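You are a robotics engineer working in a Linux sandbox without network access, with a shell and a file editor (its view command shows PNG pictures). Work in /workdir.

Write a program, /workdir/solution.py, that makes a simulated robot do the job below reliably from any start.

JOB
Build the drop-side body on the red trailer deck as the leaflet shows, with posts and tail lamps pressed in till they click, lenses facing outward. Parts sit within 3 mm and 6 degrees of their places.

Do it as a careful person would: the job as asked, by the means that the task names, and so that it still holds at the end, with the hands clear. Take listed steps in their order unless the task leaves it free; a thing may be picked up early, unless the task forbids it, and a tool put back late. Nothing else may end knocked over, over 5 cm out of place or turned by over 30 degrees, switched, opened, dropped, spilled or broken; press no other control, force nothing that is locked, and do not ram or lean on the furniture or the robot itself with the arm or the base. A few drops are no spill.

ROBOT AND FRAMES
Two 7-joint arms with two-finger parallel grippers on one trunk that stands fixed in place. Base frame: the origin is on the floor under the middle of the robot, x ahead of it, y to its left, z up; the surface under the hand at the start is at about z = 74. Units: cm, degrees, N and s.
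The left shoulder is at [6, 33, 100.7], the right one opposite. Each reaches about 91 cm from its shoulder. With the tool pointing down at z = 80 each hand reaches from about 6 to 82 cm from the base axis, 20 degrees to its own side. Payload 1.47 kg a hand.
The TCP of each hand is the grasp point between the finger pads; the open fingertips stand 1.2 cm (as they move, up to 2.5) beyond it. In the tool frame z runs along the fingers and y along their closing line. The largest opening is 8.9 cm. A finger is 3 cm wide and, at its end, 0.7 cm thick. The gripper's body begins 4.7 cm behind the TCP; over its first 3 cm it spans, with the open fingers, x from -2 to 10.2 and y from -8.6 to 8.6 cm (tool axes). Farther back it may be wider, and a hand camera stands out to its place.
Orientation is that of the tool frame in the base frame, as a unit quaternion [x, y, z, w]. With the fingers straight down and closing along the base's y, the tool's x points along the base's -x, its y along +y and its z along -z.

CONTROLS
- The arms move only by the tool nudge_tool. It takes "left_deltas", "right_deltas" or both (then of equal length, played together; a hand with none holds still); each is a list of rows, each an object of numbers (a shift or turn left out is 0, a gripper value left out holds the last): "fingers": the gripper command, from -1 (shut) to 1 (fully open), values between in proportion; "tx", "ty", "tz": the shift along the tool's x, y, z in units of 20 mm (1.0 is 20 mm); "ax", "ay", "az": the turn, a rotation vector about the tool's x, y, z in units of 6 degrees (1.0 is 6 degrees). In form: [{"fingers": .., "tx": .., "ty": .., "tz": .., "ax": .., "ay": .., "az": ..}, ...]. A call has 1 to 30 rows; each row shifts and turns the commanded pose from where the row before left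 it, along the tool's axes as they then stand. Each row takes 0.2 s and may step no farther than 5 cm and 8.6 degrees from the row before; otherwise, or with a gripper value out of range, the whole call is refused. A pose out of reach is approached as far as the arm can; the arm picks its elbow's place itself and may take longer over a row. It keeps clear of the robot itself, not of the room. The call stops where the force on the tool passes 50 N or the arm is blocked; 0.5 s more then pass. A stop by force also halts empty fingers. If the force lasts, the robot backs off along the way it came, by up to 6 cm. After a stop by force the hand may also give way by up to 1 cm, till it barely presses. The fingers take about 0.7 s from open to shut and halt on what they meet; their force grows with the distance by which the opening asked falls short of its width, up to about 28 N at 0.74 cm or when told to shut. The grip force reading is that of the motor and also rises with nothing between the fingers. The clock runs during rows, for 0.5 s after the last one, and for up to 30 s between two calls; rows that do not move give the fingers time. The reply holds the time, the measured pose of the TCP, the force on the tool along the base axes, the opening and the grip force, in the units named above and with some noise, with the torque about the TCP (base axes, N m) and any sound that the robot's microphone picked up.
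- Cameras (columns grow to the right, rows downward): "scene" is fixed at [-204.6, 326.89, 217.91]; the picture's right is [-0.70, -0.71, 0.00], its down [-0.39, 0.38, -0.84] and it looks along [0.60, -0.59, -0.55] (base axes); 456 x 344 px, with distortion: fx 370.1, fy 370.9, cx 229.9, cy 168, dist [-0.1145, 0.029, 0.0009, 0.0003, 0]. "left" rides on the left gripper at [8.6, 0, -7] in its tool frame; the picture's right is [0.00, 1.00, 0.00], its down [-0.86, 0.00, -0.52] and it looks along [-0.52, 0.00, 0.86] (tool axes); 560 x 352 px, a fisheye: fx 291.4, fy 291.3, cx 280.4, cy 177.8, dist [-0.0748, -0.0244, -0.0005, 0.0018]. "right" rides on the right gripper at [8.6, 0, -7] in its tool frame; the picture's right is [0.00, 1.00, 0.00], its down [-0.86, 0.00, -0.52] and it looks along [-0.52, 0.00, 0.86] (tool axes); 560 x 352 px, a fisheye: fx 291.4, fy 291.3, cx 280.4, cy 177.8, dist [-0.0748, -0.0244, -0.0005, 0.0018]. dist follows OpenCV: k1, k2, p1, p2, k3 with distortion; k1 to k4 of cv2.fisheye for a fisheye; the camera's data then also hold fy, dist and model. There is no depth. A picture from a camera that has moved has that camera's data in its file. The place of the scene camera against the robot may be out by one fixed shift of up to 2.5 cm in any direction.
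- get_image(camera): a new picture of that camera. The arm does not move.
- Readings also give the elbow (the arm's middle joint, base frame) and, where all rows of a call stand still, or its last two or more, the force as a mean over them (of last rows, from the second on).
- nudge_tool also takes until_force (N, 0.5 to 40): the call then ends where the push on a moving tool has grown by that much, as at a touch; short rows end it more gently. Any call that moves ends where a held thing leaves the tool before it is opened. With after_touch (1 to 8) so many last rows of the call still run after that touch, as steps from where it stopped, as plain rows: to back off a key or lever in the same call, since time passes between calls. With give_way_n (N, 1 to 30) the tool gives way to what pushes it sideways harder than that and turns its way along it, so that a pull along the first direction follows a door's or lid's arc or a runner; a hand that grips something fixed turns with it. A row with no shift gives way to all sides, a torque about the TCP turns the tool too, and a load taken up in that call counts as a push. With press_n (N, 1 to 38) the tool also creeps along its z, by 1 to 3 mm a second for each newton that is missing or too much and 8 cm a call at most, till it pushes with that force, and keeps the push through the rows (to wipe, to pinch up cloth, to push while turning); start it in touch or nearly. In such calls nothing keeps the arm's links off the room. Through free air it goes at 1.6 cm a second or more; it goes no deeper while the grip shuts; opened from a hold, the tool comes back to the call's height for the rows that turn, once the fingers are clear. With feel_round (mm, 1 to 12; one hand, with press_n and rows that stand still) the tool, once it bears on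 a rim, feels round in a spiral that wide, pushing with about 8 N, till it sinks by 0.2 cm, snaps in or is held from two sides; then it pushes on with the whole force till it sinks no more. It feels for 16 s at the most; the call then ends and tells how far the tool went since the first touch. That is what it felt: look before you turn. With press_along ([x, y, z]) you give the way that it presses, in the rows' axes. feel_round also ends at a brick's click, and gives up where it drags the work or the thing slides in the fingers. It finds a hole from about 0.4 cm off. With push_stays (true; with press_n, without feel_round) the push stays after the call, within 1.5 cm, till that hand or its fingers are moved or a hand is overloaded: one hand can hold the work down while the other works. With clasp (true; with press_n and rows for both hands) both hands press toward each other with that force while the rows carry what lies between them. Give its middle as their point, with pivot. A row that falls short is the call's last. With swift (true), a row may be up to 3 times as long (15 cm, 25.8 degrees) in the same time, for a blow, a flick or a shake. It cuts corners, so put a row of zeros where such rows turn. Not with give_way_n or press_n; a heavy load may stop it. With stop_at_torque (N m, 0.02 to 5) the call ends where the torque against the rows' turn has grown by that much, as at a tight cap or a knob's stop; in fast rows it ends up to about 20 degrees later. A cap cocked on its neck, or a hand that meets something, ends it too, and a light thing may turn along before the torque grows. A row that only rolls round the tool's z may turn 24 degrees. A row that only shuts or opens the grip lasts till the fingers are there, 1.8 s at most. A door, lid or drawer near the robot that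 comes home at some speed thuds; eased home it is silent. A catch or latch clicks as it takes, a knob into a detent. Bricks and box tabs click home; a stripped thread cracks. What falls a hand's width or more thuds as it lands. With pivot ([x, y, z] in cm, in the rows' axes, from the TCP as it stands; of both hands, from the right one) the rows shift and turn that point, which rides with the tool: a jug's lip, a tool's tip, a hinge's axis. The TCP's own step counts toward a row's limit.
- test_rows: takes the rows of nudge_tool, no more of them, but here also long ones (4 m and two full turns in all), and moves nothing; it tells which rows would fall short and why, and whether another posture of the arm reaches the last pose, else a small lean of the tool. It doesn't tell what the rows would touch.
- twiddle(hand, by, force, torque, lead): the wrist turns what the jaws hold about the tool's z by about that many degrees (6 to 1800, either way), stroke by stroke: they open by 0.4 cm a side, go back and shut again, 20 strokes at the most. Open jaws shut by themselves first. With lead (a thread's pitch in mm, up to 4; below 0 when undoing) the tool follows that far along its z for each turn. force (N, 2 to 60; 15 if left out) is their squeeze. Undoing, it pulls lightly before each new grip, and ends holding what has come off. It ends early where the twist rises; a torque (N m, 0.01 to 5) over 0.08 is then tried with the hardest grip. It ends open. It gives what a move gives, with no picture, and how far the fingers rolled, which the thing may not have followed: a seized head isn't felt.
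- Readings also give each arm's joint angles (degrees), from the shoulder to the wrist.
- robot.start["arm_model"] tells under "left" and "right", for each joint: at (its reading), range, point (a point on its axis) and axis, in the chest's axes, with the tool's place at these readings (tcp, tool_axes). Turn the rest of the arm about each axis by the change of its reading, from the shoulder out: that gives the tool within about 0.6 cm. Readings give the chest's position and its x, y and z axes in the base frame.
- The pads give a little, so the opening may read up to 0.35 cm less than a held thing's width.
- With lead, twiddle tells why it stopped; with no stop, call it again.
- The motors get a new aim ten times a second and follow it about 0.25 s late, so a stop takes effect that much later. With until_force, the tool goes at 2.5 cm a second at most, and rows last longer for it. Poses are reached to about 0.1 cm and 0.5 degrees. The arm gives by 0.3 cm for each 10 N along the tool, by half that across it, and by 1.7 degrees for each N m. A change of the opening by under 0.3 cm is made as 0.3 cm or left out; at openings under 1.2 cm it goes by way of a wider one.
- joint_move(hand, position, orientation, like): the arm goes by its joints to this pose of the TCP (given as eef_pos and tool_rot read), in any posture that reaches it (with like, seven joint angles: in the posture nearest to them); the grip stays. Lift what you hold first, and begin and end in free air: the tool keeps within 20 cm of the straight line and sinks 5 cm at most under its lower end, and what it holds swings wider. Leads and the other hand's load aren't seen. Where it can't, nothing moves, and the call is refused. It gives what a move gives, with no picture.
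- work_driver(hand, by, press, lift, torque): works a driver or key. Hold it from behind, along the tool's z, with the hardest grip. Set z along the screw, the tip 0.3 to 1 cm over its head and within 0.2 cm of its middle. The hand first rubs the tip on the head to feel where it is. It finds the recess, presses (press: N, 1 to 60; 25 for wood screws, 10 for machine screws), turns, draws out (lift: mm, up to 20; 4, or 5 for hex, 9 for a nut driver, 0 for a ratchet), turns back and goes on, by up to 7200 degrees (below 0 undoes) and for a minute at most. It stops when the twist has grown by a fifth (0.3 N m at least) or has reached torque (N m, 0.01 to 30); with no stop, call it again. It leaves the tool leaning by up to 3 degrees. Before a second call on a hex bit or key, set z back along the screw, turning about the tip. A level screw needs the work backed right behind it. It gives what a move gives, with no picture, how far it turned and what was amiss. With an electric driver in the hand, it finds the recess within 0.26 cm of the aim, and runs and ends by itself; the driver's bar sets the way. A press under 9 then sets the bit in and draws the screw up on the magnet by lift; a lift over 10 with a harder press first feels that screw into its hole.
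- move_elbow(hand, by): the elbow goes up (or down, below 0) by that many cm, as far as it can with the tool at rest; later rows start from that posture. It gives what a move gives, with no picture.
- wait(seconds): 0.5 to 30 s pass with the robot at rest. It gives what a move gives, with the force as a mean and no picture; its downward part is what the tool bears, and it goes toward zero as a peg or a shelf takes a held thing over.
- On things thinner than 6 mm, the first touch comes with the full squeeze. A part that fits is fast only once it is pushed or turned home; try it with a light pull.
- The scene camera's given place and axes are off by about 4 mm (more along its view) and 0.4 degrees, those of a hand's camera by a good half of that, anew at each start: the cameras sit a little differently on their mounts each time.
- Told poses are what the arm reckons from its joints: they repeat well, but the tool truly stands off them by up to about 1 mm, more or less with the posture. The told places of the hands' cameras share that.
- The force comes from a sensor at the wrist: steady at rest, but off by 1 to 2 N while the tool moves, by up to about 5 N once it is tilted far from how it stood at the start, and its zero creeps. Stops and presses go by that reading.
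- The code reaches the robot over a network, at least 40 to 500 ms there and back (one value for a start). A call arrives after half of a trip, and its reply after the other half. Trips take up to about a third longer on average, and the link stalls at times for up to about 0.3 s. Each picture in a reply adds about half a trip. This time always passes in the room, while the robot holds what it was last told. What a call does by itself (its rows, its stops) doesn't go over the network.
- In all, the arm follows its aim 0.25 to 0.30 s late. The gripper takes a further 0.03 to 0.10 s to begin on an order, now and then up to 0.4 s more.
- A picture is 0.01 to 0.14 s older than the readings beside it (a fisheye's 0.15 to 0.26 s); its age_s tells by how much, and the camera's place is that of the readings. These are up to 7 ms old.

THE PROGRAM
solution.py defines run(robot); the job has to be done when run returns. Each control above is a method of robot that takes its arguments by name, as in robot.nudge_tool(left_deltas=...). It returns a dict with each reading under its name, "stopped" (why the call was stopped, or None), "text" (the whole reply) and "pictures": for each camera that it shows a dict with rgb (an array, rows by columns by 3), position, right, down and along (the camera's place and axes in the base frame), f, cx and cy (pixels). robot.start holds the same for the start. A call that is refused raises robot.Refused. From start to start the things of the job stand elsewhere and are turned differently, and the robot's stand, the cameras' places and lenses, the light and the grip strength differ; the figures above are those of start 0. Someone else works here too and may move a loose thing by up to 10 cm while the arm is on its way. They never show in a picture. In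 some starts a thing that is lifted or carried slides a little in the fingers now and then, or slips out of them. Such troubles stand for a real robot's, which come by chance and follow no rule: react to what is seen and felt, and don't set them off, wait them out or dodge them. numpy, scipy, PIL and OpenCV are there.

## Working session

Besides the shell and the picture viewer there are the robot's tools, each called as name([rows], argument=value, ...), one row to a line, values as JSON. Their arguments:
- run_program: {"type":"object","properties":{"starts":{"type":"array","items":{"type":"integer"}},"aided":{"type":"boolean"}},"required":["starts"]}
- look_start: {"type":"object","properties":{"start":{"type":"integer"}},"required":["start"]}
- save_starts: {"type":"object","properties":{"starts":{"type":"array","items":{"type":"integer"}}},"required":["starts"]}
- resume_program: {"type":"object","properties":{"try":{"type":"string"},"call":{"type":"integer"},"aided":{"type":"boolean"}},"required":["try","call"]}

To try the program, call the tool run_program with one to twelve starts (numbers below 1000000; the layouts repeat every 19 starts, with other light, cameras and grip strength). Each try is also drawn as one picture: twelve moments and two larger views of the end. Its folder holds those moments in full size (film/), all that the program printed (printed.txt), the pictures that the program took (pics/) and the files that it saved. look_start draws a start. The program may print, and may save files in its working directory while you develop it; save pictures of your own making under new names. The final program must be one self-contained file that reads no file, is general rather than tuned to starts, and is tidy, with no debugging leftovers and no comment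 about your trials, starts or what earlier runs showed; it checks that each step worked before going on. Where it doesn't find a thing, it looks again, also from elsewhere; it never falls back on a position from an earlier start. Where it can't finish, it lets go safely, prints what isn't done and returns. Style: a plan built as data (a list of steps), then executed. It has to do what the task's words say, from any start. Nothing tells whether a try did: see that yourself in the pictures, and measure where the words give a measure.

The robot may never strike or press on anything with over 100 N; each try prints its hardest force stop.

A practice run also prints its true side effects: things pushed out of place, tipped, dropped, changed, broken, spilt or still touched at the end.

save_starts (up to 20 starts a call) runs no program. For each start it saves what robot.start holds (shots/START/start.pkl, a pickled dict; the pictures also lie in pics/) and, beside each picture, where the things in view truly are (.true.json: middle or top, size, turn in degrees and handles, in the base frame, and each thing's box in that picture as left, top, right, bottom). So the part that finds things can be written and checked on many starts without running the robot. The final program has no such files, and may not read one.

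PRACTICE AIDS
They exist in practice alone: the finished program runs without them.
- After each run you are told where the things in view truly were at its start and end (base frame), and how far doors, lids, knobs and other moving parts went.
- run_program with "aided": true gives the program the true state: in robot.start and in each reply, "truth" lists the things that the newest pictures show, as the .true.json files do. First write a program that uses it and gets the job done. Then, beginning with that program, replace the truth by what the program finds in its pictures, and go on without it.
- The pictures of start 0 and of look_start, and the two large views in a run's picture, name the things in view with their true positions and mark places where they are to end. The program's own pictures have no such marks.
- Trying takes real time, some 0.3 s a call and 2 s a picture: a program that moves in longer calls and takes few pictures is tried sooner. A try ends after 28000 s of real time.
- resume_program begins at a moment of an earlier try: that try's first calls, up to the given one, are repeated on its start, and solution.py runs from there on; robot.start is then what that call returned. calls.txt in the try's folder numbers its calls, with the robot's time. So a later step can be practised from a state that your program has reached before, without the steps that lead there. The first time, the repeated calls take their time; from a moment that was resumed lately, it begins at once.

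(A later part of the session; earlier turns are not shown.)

```bash
cd /workdir && cat src/70_builder.py
```

```text
# ---------------------------------------------------------------- building

CLICK_FORCES = (26, 34)
STUCK_FORCE = 9  # less than it takes to lift a corner of the deck
ATTEMPTS = 12


class Builder:
    """Carries out the moves of the parts, and checks each."""

    def __init__(self, robot):
        left, right = arms = [Arm(robot, hand) for hand in HANDS]
        left.partner, right.partner = right, left
        self.bench = Bench(arms)
        self.pilot = Pilot(self.bench)
        self.scout = Scout(self.bench, self.pilot)
        self.dragged = np.zeros(3)  # how far the comb has been pulled from its place
        self.mishap = False         # whether a thing has strayed since the trailer was last looked over

    # ---- holding and letting go

    def grasp(self, thing, move):
        """Brings the open hand to its grip and shuts it."""
        arm, grip = move.arm, move.grip
        if arm.partner.load is None:
            self.pilot.park(arm.partner)
        if abs(arm.opening - grip.opening) > 0.2:
            arm.set_fingers(grip.opening)
        self.pilot.travel(arm, hover(thing.T @ grip.tool))
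        self.scout.confirm_part(arm.look(), thing)
        tool = thing.T @ grip.tool
        arrived = arm.slide(threshold(tool), tool, pace=1.0, until_force=7) or distance(arm.T, tool) < 0.25
        if arrived:
            arm.set_fingers(0)
        if not (arrived and grip.closes_at(arm.opening)):
            self.withdraw(arm, grip.opening)
            raise Trouble("the fingers missed the %s" % thing.kind.name)

    @staticmethod
    def withdraw(arm, opening):
        """Opens the fingers so far and backs the hand away."""
        arm.load = arm.grip = None
        arm.set_fingers(opening)
        arm.slide(threshold(arm.aim), hover(arm.aim), pace=1.5)

    @staticmethod
    def lift(arm, height):
        """Raises the hand with its load; False if that is stuck."""
        return arm.slide(moved(arm.aim, height * UP), pace=1.0, until_force=STUCK_FORCE)

    def release(self, arm, parent):
        arm.load.put(arm.load.T, parent)
        self.withdraw(arm, arm.grip.opening)

    @staticmethod
    def adopt(move):
        """Of the symmetric ways to describe how the part is held, takes the one that this move has."""
        arm, part = move.arm, move.arm.load
        part.local, arm.grip = part.kind.twin_near(part.local, inverse(move.grip.tool)), move.grip

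    # ---- the moves

    def take(self, part, move):
        """Takes the part from where it lies or from the other hand."""
        arm, giver = move.arm, part.parent
        if part.kind is POLE and giver not in (move.arm.partner, self.bench.deck):
            self.scout.misfit(self.scout.side_view(arm, part), part)
        self.grasp(part, move)
        part.socket, part.seat = (giver, part.local) if isinstance(giver, Thing) else None, None
        off = six_of(inverse(arm.T) @ part.T @ move.grip.tool) * (1, 0, 1, 0, 1, 0)
        part.put(arm.T @ twist(off) @ inverse(move.grip.tool), arm)
        arm.load, arm.grip, arm.took_at = part, move.grip, arm.T
        if isinstance(giver, Arm):
            self.withdraw(giver, giver.grip.opening)
            self.pilot.park(giver)
        elif not self.lift(arm, part.kind.entry + 1.8 if giver is self.bench.deck else 3.0):
            self.release(arm, giver)
            raise Trouble("the %s is stuck" % part.kind.name)

    def offer(self, part, move):
        """Holds the part out to the other hand."""
        arm = part.parent
        self.pilot.park(arm.partner)
        self.pilot.travel(arm, move.place @ move.grip.tool)
        self.scout.confirm_load(arm.look(), arm)

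    def rest(self, part, move):
        """Lays the part down gently."""
        arm = move.arm
        self.adopt(move)
        self.pilot.park(arm.partner)
        self.pilot.travel(arm, moved(move.place @ inverse(part.local), 2.5 * UP))
        self.scout.confirm_load(arm.look(), arm)
        goal = move.place @ inverse(part.local)
        arm.slide(moved(goal, 1.5 * UP), moved(goal, -0.5 * UP), pace=0.25, until_force=2.5)
        self.release(arm, None)
        part.put(moved(move.place, -0.04 * UP), None)

    def drag(self, holder, move):
        """Slides a holder over the table."""
        arm, by = move.arm, move.place[:3, 3] - holder.T[:3, 3]
        self.grasp(holder, move)
        start, body = arm.aim, self.bench.shape_of(holder).body.at(holder.T)
        leaning = [thing for thing in self.bench.things if thing.kind.entry and thing.parent is None
                   and thing.kind.shape.body.at(thing.T).touches(body, 0.6)]
        arm.slide(moved(start, drag_corner(by)), moved(start, by), pace=0.5, until_force=12)
        gone = (arm.T - start)[:3, 3] * (1, 1, 0)
        holder.put(moved(holder.T, gone), None)
        self.dragged += gone
        self.withdraw(arm, move.grip.opening)
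        for part in leaning:
            part.lose()
        if leaning:
            raise Trouble("the %s had to be pulled from under a part" % holder.kind.name)
        if np.linalg.norm(gone) < 0.5 * np.linalg.norm(by):
            raise Trouble("the %s does not budge" % holder.kind.name)

    def sweep(self, part, move):
        """Pulls the part along with the shut fingers pressed on it; it then has to be looked for."""
        arm, tool = move.arm, part.T @ move.grip.tool
        self.pilot.park(arm.partner)
        arm.set_fingers(0)
        self.pilot.travel(arm, hover(tool))
        if not arm.slide(threshold(tool), moved(tool, 0.5 * UP), moved(tool, -1.5 * UP), pace=0.4, until_force=2.5):
            arm.slide(moved(arm.aim, (move.place - part.T)[:3, 3]), pace=0.3, press_n=4, press_along=arm.downward)
        arm.slide(moved(arm.aim, 3 * UP), hover(moved(arm.aim, 2 * UP)), pace=1.5)
        part.put(move.place, None)
        part.lose()
        raise Trouble("the %s had to be pulled into the open" % part.kind.name)

    def seat(self, part, move):
        """Lines the part up with its seat by the camera, lowers it in, presses it home if it clicks, and lets go."""
        arm, deck, entry = move.arm, self.bench.deck, part.kind.entry
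        self.adopt(move)
        self.pilot.park(arm.partner)
        for attempt in range(3):
            self.pilot.travel(arm, moved(deck.T @ move.seat @ inverse(part.local), (entry + 1.8) * UP))
            view = arm.look()
            self.scout.confirm(view, deck, (deck.T @ move.seat)[:3, 3])
            self.scout.confirm_load(view, arm, in_doubt=attempt > 0 or part.socket is None or part.kind is POLE)
            goal, part.socket = deck.T @ move.seat @ inverse(part.local), (deck, move.seat)
            sag = max(0.0, (goal - deck.T @ move.seat @ move.grip.tool)[2, 3]) if part.kind.clicks else 0.0
            if self.insert(arm, goal, part.kind, sag) or not self.lift(arm, goal[2, 3] + entry + 1.8 - arm.aim[2, 3]):
                break
        else:
            raise Trouble("the %s does not go in" % part.kind.name)
        if part.kind.clicks:
            self.press(arm, CLICK_FORCES)
        self.release(arm, deck)
        part.local = move.seat
        if part.kind.clicks and not arm.clicked:
            self.scout.misfit(arm.look(), part)
            self.press_from_above(arm, part)
            part.local = move.seat
        self.check_seat(part, move)

    @staticmethod
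    def insert(arm, goal, kind, sag):
        """Lowers the part into its socket, feeling for it if it lands on the rim; True if it got low enough.

        The part seems to have sunk in the fingers by sag; that counts only once the socket has been felt.
        """
        def height():
            return arm.T[2, 3] - goal[2, 3]

        enough = min(0.9, 0.6 * kind.entry + 0.1 * kind.clicks)
        arm.slide(moved(goal, (kind.entry + 1.3) * UP), pace=1.0)
        arm.clicked, landed = False, np.inf
        while landed - height() > 0.3:
            arm.slide(moved(arm.aim, (goal[2, 3] - 0.6 - arm.aim[2, 3]) * UP), pace=0.3, until_force=5)
            landed = height()
            if landed + sag > enough:
                arm.slide(still=4, press_n=8, feel_round=4, press_along=arm.downward)
            if np.linalg.norm((arm.T - goal)[:2, 3]) > (1.0 if kind.clicks else 0.55):
                break
            if height() + (0 if "sank" in str(arm.stopped) else sag) <= enough:
                return True
        return False

    @staticmethod
    def press(arm, forces):
        """Pushes down, harder each time, till a click is heard."""
        for force in forces:
            if not arm.clicked:
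                arm.slide(moved(arm.aim, -4.0 * UP), pace=0.15, until_force=force)

    def press_from_above(self, arm, part):
        """Pushes a part home with the shut fingers."""
        top = carry(part.T, part.kind.shape.face_points)[:, 2].max()
        tool = moved(arm.aim, np.r_[part.T[:2, 3], top + 1.5] - carry(arm.aim, (0, 0, fingertip(0))))
        arm.set_fingers(0)
        self.pilot.travel(arm, tool)
        arm.slide(moved(tool, -2.0 * UP), pace=0.3, until_force=5)
        self.press(arm, CLICK_FORCES)
        arm.slide(tool, hover(tool), pace=1.5)

    def check_seat(self, part, move):
        """Counts the part as fitted if it has clicked, or if the camera shows it in its place."""
        arm = move.arm
        if not (part.kind.clicks and arm.clicked):
            view = self.scout.side_view(arm, part) if part.kind is POLE else arm.look()
            if np.divide(self.scout.misfit(view, part), part.kind.slack).max() > 1 + 0.15 * part.refits:
                part.refits += 1
                raise Trouble("the %s does not sit right" % part.kind.name)
        part.local = part.seat = move.seat

    # ---- working through the plan

    def open_seats(self, step):
        return [seat for seat in step.seats if not any(thing.seat is seat for thing in self.bench.things)]

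    def next_moves(self, step, shunned):
        """The part of this step that is to be moved next, and its moves."""
        bench, seats = self.bench, self.open_seats(step)
        held = [arm.load for arm in bench.arms if arm.load is not None]
        parts = held or sorted((thing for thing in bench.things if thing.kind is step.kind and thing.seat is None),
                               key=lambda part: part.T[0, 3])
        loose = [part for part in parts if part.parent is None]
        plans = itertools.chain(((part, plan_moves(bench, part, seats, shunned)) for part in parts),
                                ((part, plan_set_down(bench, part.parent)) for part in held),
                                ((part, plan_clearing(bench, part) or plan_sweep(bench, part)) for part in loose))
        for part, moves in plans:
            if moves:
                return part, moves
        raise Impasse("no hand can bring a %s to its place" % step.kind.name)

    def persist(self, work, attempts=ATTEMPTS):
        """Does a piece of work, beginning anew after each trouble."""
        for _ in range(attempts):
            try:
                for thing in self.bench.things:
                    if thing.lost:
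                        self.mishap = True
                        self.scout.find_again(thing)
                return work()
            except Trouble as trouble:
                reason = str(trouble)
                print("Trying again:", reason)
        raise Impasse(reason)

    def fit_part(self, step, shunned):
        """Fits one more part of the step."""
        wanting = len(self.open_seats(step))
        while len(self.open_seats(step)) >= wanting:
            part, moves = self.next_moves(step, shunned)
            for move in moves:
                shunned.append(move.grip)
                getattr(self, move.act)(self.bench.comb if move.act == "drag" else part, move)
                shunned.pop()

    def return_comb(self):
        """Pushes the comb back to about where it stood."""
        def left_over(by):
            return np.linalg.norm(self.dragged + by)

        shifts = [np.array([x, y, 0.0]) for x in range(15) for y in range(-14, 15)]
        while left_over(0) > 2.5:
            helpful = sorted((by for by in shifts if left_over(by) < left_over(0) - 1), key=left_over)
            move = next(drags(self.bench, self.bench.comb, helpful), None)
            if move is None:
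                return
            self.drag(self.bench.comb, move)

    def carry_out(self, step):
        """Fits the parts of a step.  After a mishap and at the end, it also puts back what has come loose."""
        for _ in range(len(step.seats) + ATTEMPTS):
            unfinished = [due for due in PLAN[:PLAN.index(step) + 1] if self.open_seats(due)]
            if not unfinished:
                break
            self.persist(partial(self.fit_part, unfinished[0], []))
            if self.mishap or step is PLAN[-1]:
                self.mishap = False
                self.persist(self.scout.inspect)
        else:
            raise Impasse("parts keep coming loose")
        if not any(thing.parent is self.bench.comb for thing in self.bench.things):
            with suppress(Impasse):
                self.persist(self.return_comb, 3)

    def stand_back(self):
        """Lays down whatever a hand still holds, and takes both hands away."""
        for arm in self.bench.arms:
            if_possible = suppress(Trouble, arm.robot.Refused)
            with if_possible:
                for move in plan_set_down(self.bench, arm) if arm.load is not None else []:
                    self.rest(arm.load, move)
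            with if_possible:
                if arm.load is not None:
                    arm.slide(moved(arm.aim, (TABLE_Z - arm.aim[2, 3]) * UP), pace=0.5, until_force=3)
                    self.release(arm, None)
            with if_possible:
                self.pilot.park(arm)


def run(robot):
    builder = Builder(robot)
    try:
        builder.scout.survey(robot.start["pictures"])
        for step in PLAN:
            builder.carry_out(step)
    except Exception as reason:  # whatever ends the work, the hands still let go safely
        print("Stopped: %s." % reason)
    builder.stand_back()
    for step in PLAN:
        if builder.open_seats(step):
            print("Not done: %d x %s." % (len(builder.open_seats(step)), step.kind.name))
```

```bash
cd /workdir && cat src/30_vision.py && cat dev/y61.py
```

```text
# ---------------------------------------------------------------- pictures

# For each colour: its log(R/G) and log(B/G), their spreads, and its least and greatest brightness
# against the table's.
PALETTE = {
    WOOD: (0.19, -0.29, 0.07, 0.10, 0.25, 3.0),
    BROWN: (0.36, -0.38, 0.10, 0.13, 0.15, 3.0),
    RED: (1.25, -0.08, 0.35, 0.17, 0.20, 3.0),
    AMBER: (0.50, -1.50, 0.17, 0.55, 0.55, 3.0),
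    YELLOW: (0.22, -1.50, 0.11, 0.55, 0.45, 3.0),
    GREEN: (-0.75, -0.50, 0.30, 0.16, 0.20, 3.0),
    BLUE: (-0.50, 0.58, 0.22, 0.22, 0.20, 3.0),
    GREY: (-0.01, 0.00, 0.06, 0.07, 0.33, 3.0),
    WHITE: (0.02, -0.04, 0.05, 0.07, 0.65, 9.0),
    STEEL: (0.08, -0.07, 0.05, 0.06, 0.45, 9.0),
    BLACK: (0.10, -0.05, 0.25, 0.18, 0.00, 0.40),
}
TABLE_TINT = np.array([1.21, 1.0, 0.75])


def camera_pose(picture):
    axes = np.array([picture["right"], picture["down"], picture["along"]]).T
    return pose(picture["position"], Rotation.from_matrix(axes).as_matrix())


def white_balance(rgb):
    """The gains that give the wooden table, which fills most of the picture, its usual tint."""
    sample = rgb[5:200, 100:460].reshape(-1, 3) + 1.0
    a, b = np.log(sample[:, 0] / sample[:, 1]), np.log(sample[:, 2] / sample[:, 1])
    wood = (np.abs(a - 0.19) < 0.17) & (np.abs(b + 0.29) < 0.17) & (sample[:, 1] > 50)
    return TABLE_TINT / np.exp([np.median(a[wood]), 0, np.median(b[wood])]) if wood.sum() > 3000 else np.ones(3)


def tint_error(seen, expected):
    """How far a tint is off; being still more vivid than a vivid colour hardly counts."""
    error = seen - expected
    return np.where(error * expected > 0, 0.3 * error, error) if abs(expected) > 0.55 else error


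class View:
    """One picture of a hand camera, with the pose of the tool from which it was taken."""

    def __init__(self, hand, picture, tool, mount, balance, opening=8.9):
        self.hand, self.tool, self.mount, self.opening = hand, tool, mount, opening
        self.focal = np.array([picture["f"], picture["fy"]])
        self.centre = np.array([picture["cx"], picture["cy"]])
        self.dist = np.asarray(picture["dist"], float)
        self.image = (picture["rgb"] * balance).astype(np.float32)

    @property
    def camera(self):
        return self.tool @ self.mount

    @property
    def eye(self):
        return self.camera[:3, 3]

    @cached_property
    def fingers(self):
        return Solids.of(finger_pieces(self.opening)).at(self.tool)

    @cached_property
    def coarse_rays(self):
        height, width = self.image.shape[:2]
        return self.rays(np.stack(np.meshgrid(np.arange(2, width, 4), np.arange(2, height, 4)), axis=-1))

    def render(self, solids):
        """Maps of the range and the colour that these solids and the hand's own fingers would show."""
        ranges, colours, _ = Solids.join([solids, self.fingers]).cast(self.eye, self.coarse_rays.reshape(-1, 3))
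        return [cv2.resize(values.reshape(self.coarse_rays.shape[:2]).astype(np.float32), self.image.shape[1::-1],
                           interpolation=cv2.INTER_NEAREST) for values in (ranges, colours)]

    def shows(self, point):
        ray = point - self.eye
        return self.pixels(point)[1] and self.fingers.cast(self.eye, unit(ray)[None])[0][0] > np.linalg.norm(ray)

    def _stretch(self, angle):
        return 1 + np.polyval(np.r_[self.dist[::-1], 0], angle * angle)

    def pixels(self, points):
        """Where points of the base frame lie in the picture, and whether they lie well inside it."""
        local = carry(inverse(self.camera), points)
        radius = np.hypot(local[..., 0], local[..., 1]) + 1e-9
        angle = np.arctan2(radius, local[..., 2])
        pixels = self.centre + self.focal * local[..., :2] * (angle * self._stretch(angle) / radius)[..., None]
        height, width = self.image.shape[:2]
        inside = (angle < 1.03) & (pixels > 4).all(axis=-1) & (pixels < (width - 5, height - 5)).all(axis=-1)
        return pixels, inside

    def rays(self, pixels):
        """The unit directions, in the base frame, in which these pixels look."""
        flat = (pixels - self.centre) / self.focal
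        bent = np.linalg.norm(flat, axis=-1) + 1e-9
        angle = bent.copy()
        for _ in range(10):
            angle = bent / self._stretch(angle)
        local = np.concatenate([flat * (np.sin(angle) / bent)[..., None], np.cos(angle)[..., None]], axis=-1)
        return local @ self.camera[:3, :3].T

    def likeness(self, colour):
        """A map of how well each pixel agrees with a colour, from 0 to 1."""
        return self._likenesses[colour] / np.float32(255)

    @cached_property
    def _likenesses(self):
        smooth = cv2.GaussianBlur(self.image, (0, 0), 0.9)
        logs = np.log(smooth + 6)
        a, b = logs[..., 0] - logs[..., 1], logs[..., 2] - logs[..., 1]
        value = smooth.max(axis=2)
        wood = (np.abs(a - 0.19) < 0.1) & (np.abs(b + 0.29) < 0.12) & (value > 45)
        level = float(np.median(value[wood])) if wood.sum() > 2000 else 120.0
        grain = (2.0 / (smooth.mean(axis=2) + 6)) ** 2
        maps = np.empty((ANY + 1,) + a.shape, np.float32)
        for colour, (a0, b0, sa, sb, darkest, brightest) in PALETTE.items():
            off = tint_error(a, a0) ** 2 / (sa * sa + grain) + tint_error(b, b0) ** 2 / (sb * sb + grain)
            lit = np.clip((value / level - darkest) / 0.1 + 1, 0, 1)
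            lit *= np.clip((brightest - value / level) / 0.15 + 1, 0, 1)
            maps[colour] = lit / (1 + (off / 4) ** 2)
        maps[HOLE] = np.clip((0.75 - value / level) / 0.3, 0, 1)
        maps[STEEL] = maps[[STEEL, GREY, WHITE]].max(axis=0)
        maps[ANY] = 0.6
        return np.rint(255 * maps).astype(np.uint8)

    def shades(self, pixels):
        """The logarithm of the brightness at a table of pixels."""
        return np.log(cv2.remap(self.image.sum(axis=2), pixels.astype(np.float32), None, cv2.INTER_LINEAR) + 20)

    def agreement(self, colours, pixels):
        """How well these pixels agree with these colours, from 0 to 1."""
        height, width = self.image.shape[:2]
        column = np.clip(np.rint(pixels[..., 0]).astype(int), 0, width - 1)
        row = np.clip(np.rint(pixels[..., 1]).astype(int), 0, height - 1)
        return self._likenesses[colours, row, column] / 255


@dataclass
class Edges:
    """The points of a model's edges that a view should show, with the colours on their two sides."""
    points: np.ndarray
    ways: np.ndarray
    before: np.ndarray
    after: np.ndarray
    weights: np.ndarray


def expected_edges(view, shape, T, others):
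    """The edges of a shape at pose T that the view shows clear of other edges."""
    eye, focal = view.eye, view.focal[0]
    points, ways = carry(T, shape.edge_points), shape.edge_ways @ T[:3, :3].T
    on_axis = shape.edge_radii > 0
    middles, axes, radii = points[on_axis], ways[on_axis], shape.edge_radii[on_axis, None]
    aside = np.cross(middles - eye, axes)
    sine = np.minimum(radii / np.linalg.norm(aside, axis=1, keepdims=True), 1)
    middles, aside = middles + radii * sine * np.cross(unit(aside), axes), unit(aside) * radii * np.sqrt(1 - sine ** 2)
    order = np.r_[np.nonzero(~on_axis)[0], np.tile(np.nonzero(on_axis)[0], 2)]
    points, ways = np.vstack([points[~on_axis], middles + aside, middles - aside]), ways[order]
    steps, sharp = shape.edge_steps[order], shape.edge_radii[order] == 0
    ranges = np.linalg.norm(points - eye, axis=1)
    rays = (points - eye) / ranges[:, None]
    across = np.cross(rays, ways)
    length = focal * steps * np.linalg.norm(across, axis=1) / ranges
    stride = np.maximum(1, (3.0 / (length + 1e-6)).astype(int))
    keep = view.pixels(points)[1] & (np.arange(len(points)) // 4 % stride == 0) & (stride < 12)
    scene = Solids.join([shape.solids.at(T), others])
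    keep[keep] = scene.cast(eye, rays[keep])[0] > ranges[keep] - 0.08
    points, ways, rays, across = points[keep], ways[keep], rays[keep], unit(across[keep])
    sides = [scene.cast(eye, unit(rays + offset / focal * across))[1:] for offset in (-2.6, -0.4, 0.4, 2.6)]
    (c0, n0), (c1, n1), (c2, n2), (c3, n3) = sides
    flat = ((n0 * n1).sum(axis=1) > 0.9) & ((n2 * n3).sum(axis=1) > 0.9)
    crease = sharp[keep] & (c1 == c2) & ((n1 * n2).sum(axis=1) < 0.5) & flat & ~np.isin(c1, (BLACK, HOLE, STEEL, ANY))
    alike = np.isin(c1, (BLACK, HOLE)) & np.isin(c2, (BLACK, HOLE))
    good = (c0 == c1) & (c2 == c3) & ((c1 != c2) | crease) & ~alike
    weights = np.minimum(length * stride, 5.0)[keep] / 5.0 * np.where(crease, 0.4, 1.0)
    back = inverse(T)
    return Edges(carry(back, points[good]), ways[good] @ T[:3, :3], c1[good], c2[good], weights[good])


def match_edges(view, edges, T, reach):
    """Looks across each expected edge for the real one, up to reach pixels off.

    Returns the rays to the edges found, and how much each is to be trusted (0 to 1).
    """
    points, ways = carry(T, edges.points), edges.ways @ T[:3, :3].T
    pixels = view.pixels(points)[0]
    along = unit(view.pixels(points + 0.01 * ways)[0] - pixels)
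    across = np.c_[-along[:, 1], along[:, 0]]
    steps = np.arange(-2 * int(reach) - 6, 2 * int(reach) + 7) / 2
    line = (pixels[:, None] + steps[None, :, None] * across[:, None]).astype(np.float32)
    profile = sum(cv2.remap(view.image, line + (offset * along[:, None]).astype(np.float32), None,
                            cv2.INTER_LINEAR, borderMode=cv2.BORDER_REPLICATE) for offset in (-1.5, 0, 1.5)) / 3
    jump = (profile[:, 8:-4] + profile[:, 9:-3] - profile[:, 4:-8] - profile[:, 3:-9]) / 2
    level = (profile[:, 8:-4] + profile[:, 4:-8]).mean(axis=2) / 2 + 25
    shade = jump.mean(axis=2, keepdims=True)
    strength = np.sqrt(shade[..., 0] ** 2 + ((jump - shade) ** 2).sum(axis=2)) / level
    fits = ((0.15 + view.agreement(edges.before[:, None], line[:, 1:-11]))
            * (0.15 + view.agreement(edges.after[:, None], line[:, 11:-1]))) / 1.3
    peak = np.zeros(strength.shape, bool)
    peak[:, 1:-1] = (strength[:, 1:-1] >= strength[:, :-2]) & (strength[:, 1:-1] > strength[:, 2:])
    worth = peak * fits * np.clip((strength - 0.05) / 0.2, 0, 1)
    best = (worth * np.exp(-0.7 * (steps[6:-6] / reach) ** 2)).argmax(axis=1)
    rows = np.arange(len(best))
    window = profile[rows[:, None], best[:, None] + np.arange(1, 12)]
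    low, high = window[:, :2].mean(axis=1), window[:, -2:].mean(axis=1)
    share = np.einsum("nkc,nc->nk", window[:, 1:-1] - low[:, None], high - low)
    share /= ((high - low) ** 2).sum(axis=1)[:, None] + 1e-6
    offset = steps[6:-6][best] + np.clip(0.5 * (0.5 - share).sum(axis=1), -1, 1)
    return view.rays(pixels + offset[:, None] * across), np.sqrt(worth[rows, best])


def edge_errors(view, edges, T, rays):
    """The misfit of each edge in pixels, and its gradient for a shift of the edge's point."""
    points = carry(T, edges.points)
    offsets = points - view.eye
    slope = unit(np.cross(rays, edges.ways @ T[:3, :3].T)) * view.focal[0]
    slope /= np.linalg.norm(offsets, axis=1)[:, None]
    return (slope * offsets).sum(axis=1), slope, points


def twist_slopes(frame, slope, points):
    """The gradient of the misfits for a twist of the points in the given frame."""
    slope, arm = slope @ frame[:3, :3], carry(inverse(frame), points)
    return np.c_[slope, np.radians(np.cross(arm, slope))]


@dataclass
class Fit:
    """A pose of a shape, and how well the pictures bear it out."""
    T: np.ndarray
    support: float = 0.0  # the share of the expected edges that were found in place
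    amount: float = 0.0   # how much edge was expected
    merit: float = 0.0    # how well edges and colours agree together

    def good(self, support=0.45, amount=6.0):
        return self.support >= support and self.amount >= amount

    def doubted(self, factor):
        return replace(self, merit=factor * self.merit)


def fit_shape(shape, guess, freedom, sights, reaches=(6, 3, 2), pivot=None):
    """Refines the pose of a shape from its edges.

    sights lists (view, other solids).  freedom gives the spread of the guess along and about the
    axes of pivot, a frame that rides with the shape.
    """
    pivot = np.eye(4) if pivot is None else pivot
    freedom, state = np.maximum(np.asarray(freedom, float), 1e-4), np.zeros(6)
    T, found, amount = guess, 0.0, 0.0
    for reach in reaches:
        matched = []
        for view, others in sights:
            edges = expected_edges(view, shape, T, others)
            if len(edges.points):
                matched.append((view, edges) + match_edges(view, edges, T, reach))
        for scale in (0.5 * reach, 0.35 * reach, 0.25 * reach):
            normal, pull, found, amount = np.diag(freedom ** -2), -state / freedom ** 2, 0.0, 0.0
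            for view, edges, rays, trust in matched:
                error, slope, points = edge_errors(view, edges, T, rays)
                slopes = twist_slopes(T @ pivot, slope, points)
                weight = edges.weights * trust / (1 + (error / scale) ** 2) ** 2
                normal += slopes.T @ (slopes * weight[:, None])
                pull -= slopes.T @ (weight * error)
                found += float(edges.weights @ (np.minimum(1.5 * trust, 1) * (np.abs(error) < 1.2)))
                amount += float(edges.weights.sum())
            state = state + np.linalg.solve(normal, pull)
            T = guess @ pivot @ twist(state) @ inverse(pivot)
    return Fit(T, found / max(amount, 1e-6), amount)
from lib2 import *
import collections
R=collections.defaultdict(list)
for run in sorted(glob.glob('/workdir/runs/03[23]_*')):
    fs=sorted(glob.glob(run+'/v_*.pkl'))
    for f in fs[18::3]+fs[-1:]:
        v=ldv(f); deck=v.things[0][1]
        if np.linalg.norm(v.camera[:3,3]-deck[:3,3])>40: continue
        if '66' in run: continue
        for st in PLAN:
            for s in st.seats:
                T=deck@s; k=st.kind; c=carry(T,k.shape.centre)
                if not v.shows(c) or np.linalg.norm(c-v.camera[:3,3])>34: continue
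                here=[t for n,t,p in v.things if n==k.name and np.linalg.norm(t[:3,3]-T[:3,3])<.3 and p=='Thing']
                if not here and any(n==k.name and np.linalg.norm(t[:3,3]-T[:3,3])<9 and p=='Arm' for n,t,p in v.things): continue
                o=others_in(v,here[0] if here else None)
                fit=fit_shape(k.shape,T,(.2,.2,.1,1,1,2),[(v,o)],(4,3,2),pose(k.shape.centre)); a,area=colour_agreement(k.shape,fit.T,[(v,o)])
                R[k.name,bool(here)].append((fit.support,a,fit.amount,area,run[-7:],v.name))
for key in sorted(R):
    A=np.array([r[:4] for r in R[key]]); A=A[A[:,2]>8]; m=A[:,0]*A[:,1]
    q=(0,1,5,25,50) if key[1] else (50,75,95,99,100)
    print(key,len(A),'sup',np.percentile(A[:,0],q),'agr',np.percentile(A[:,1],q),'merit',np.percentile(m,q))
pickle.dump(dict(R),open('y61.pkl','wb'))
```

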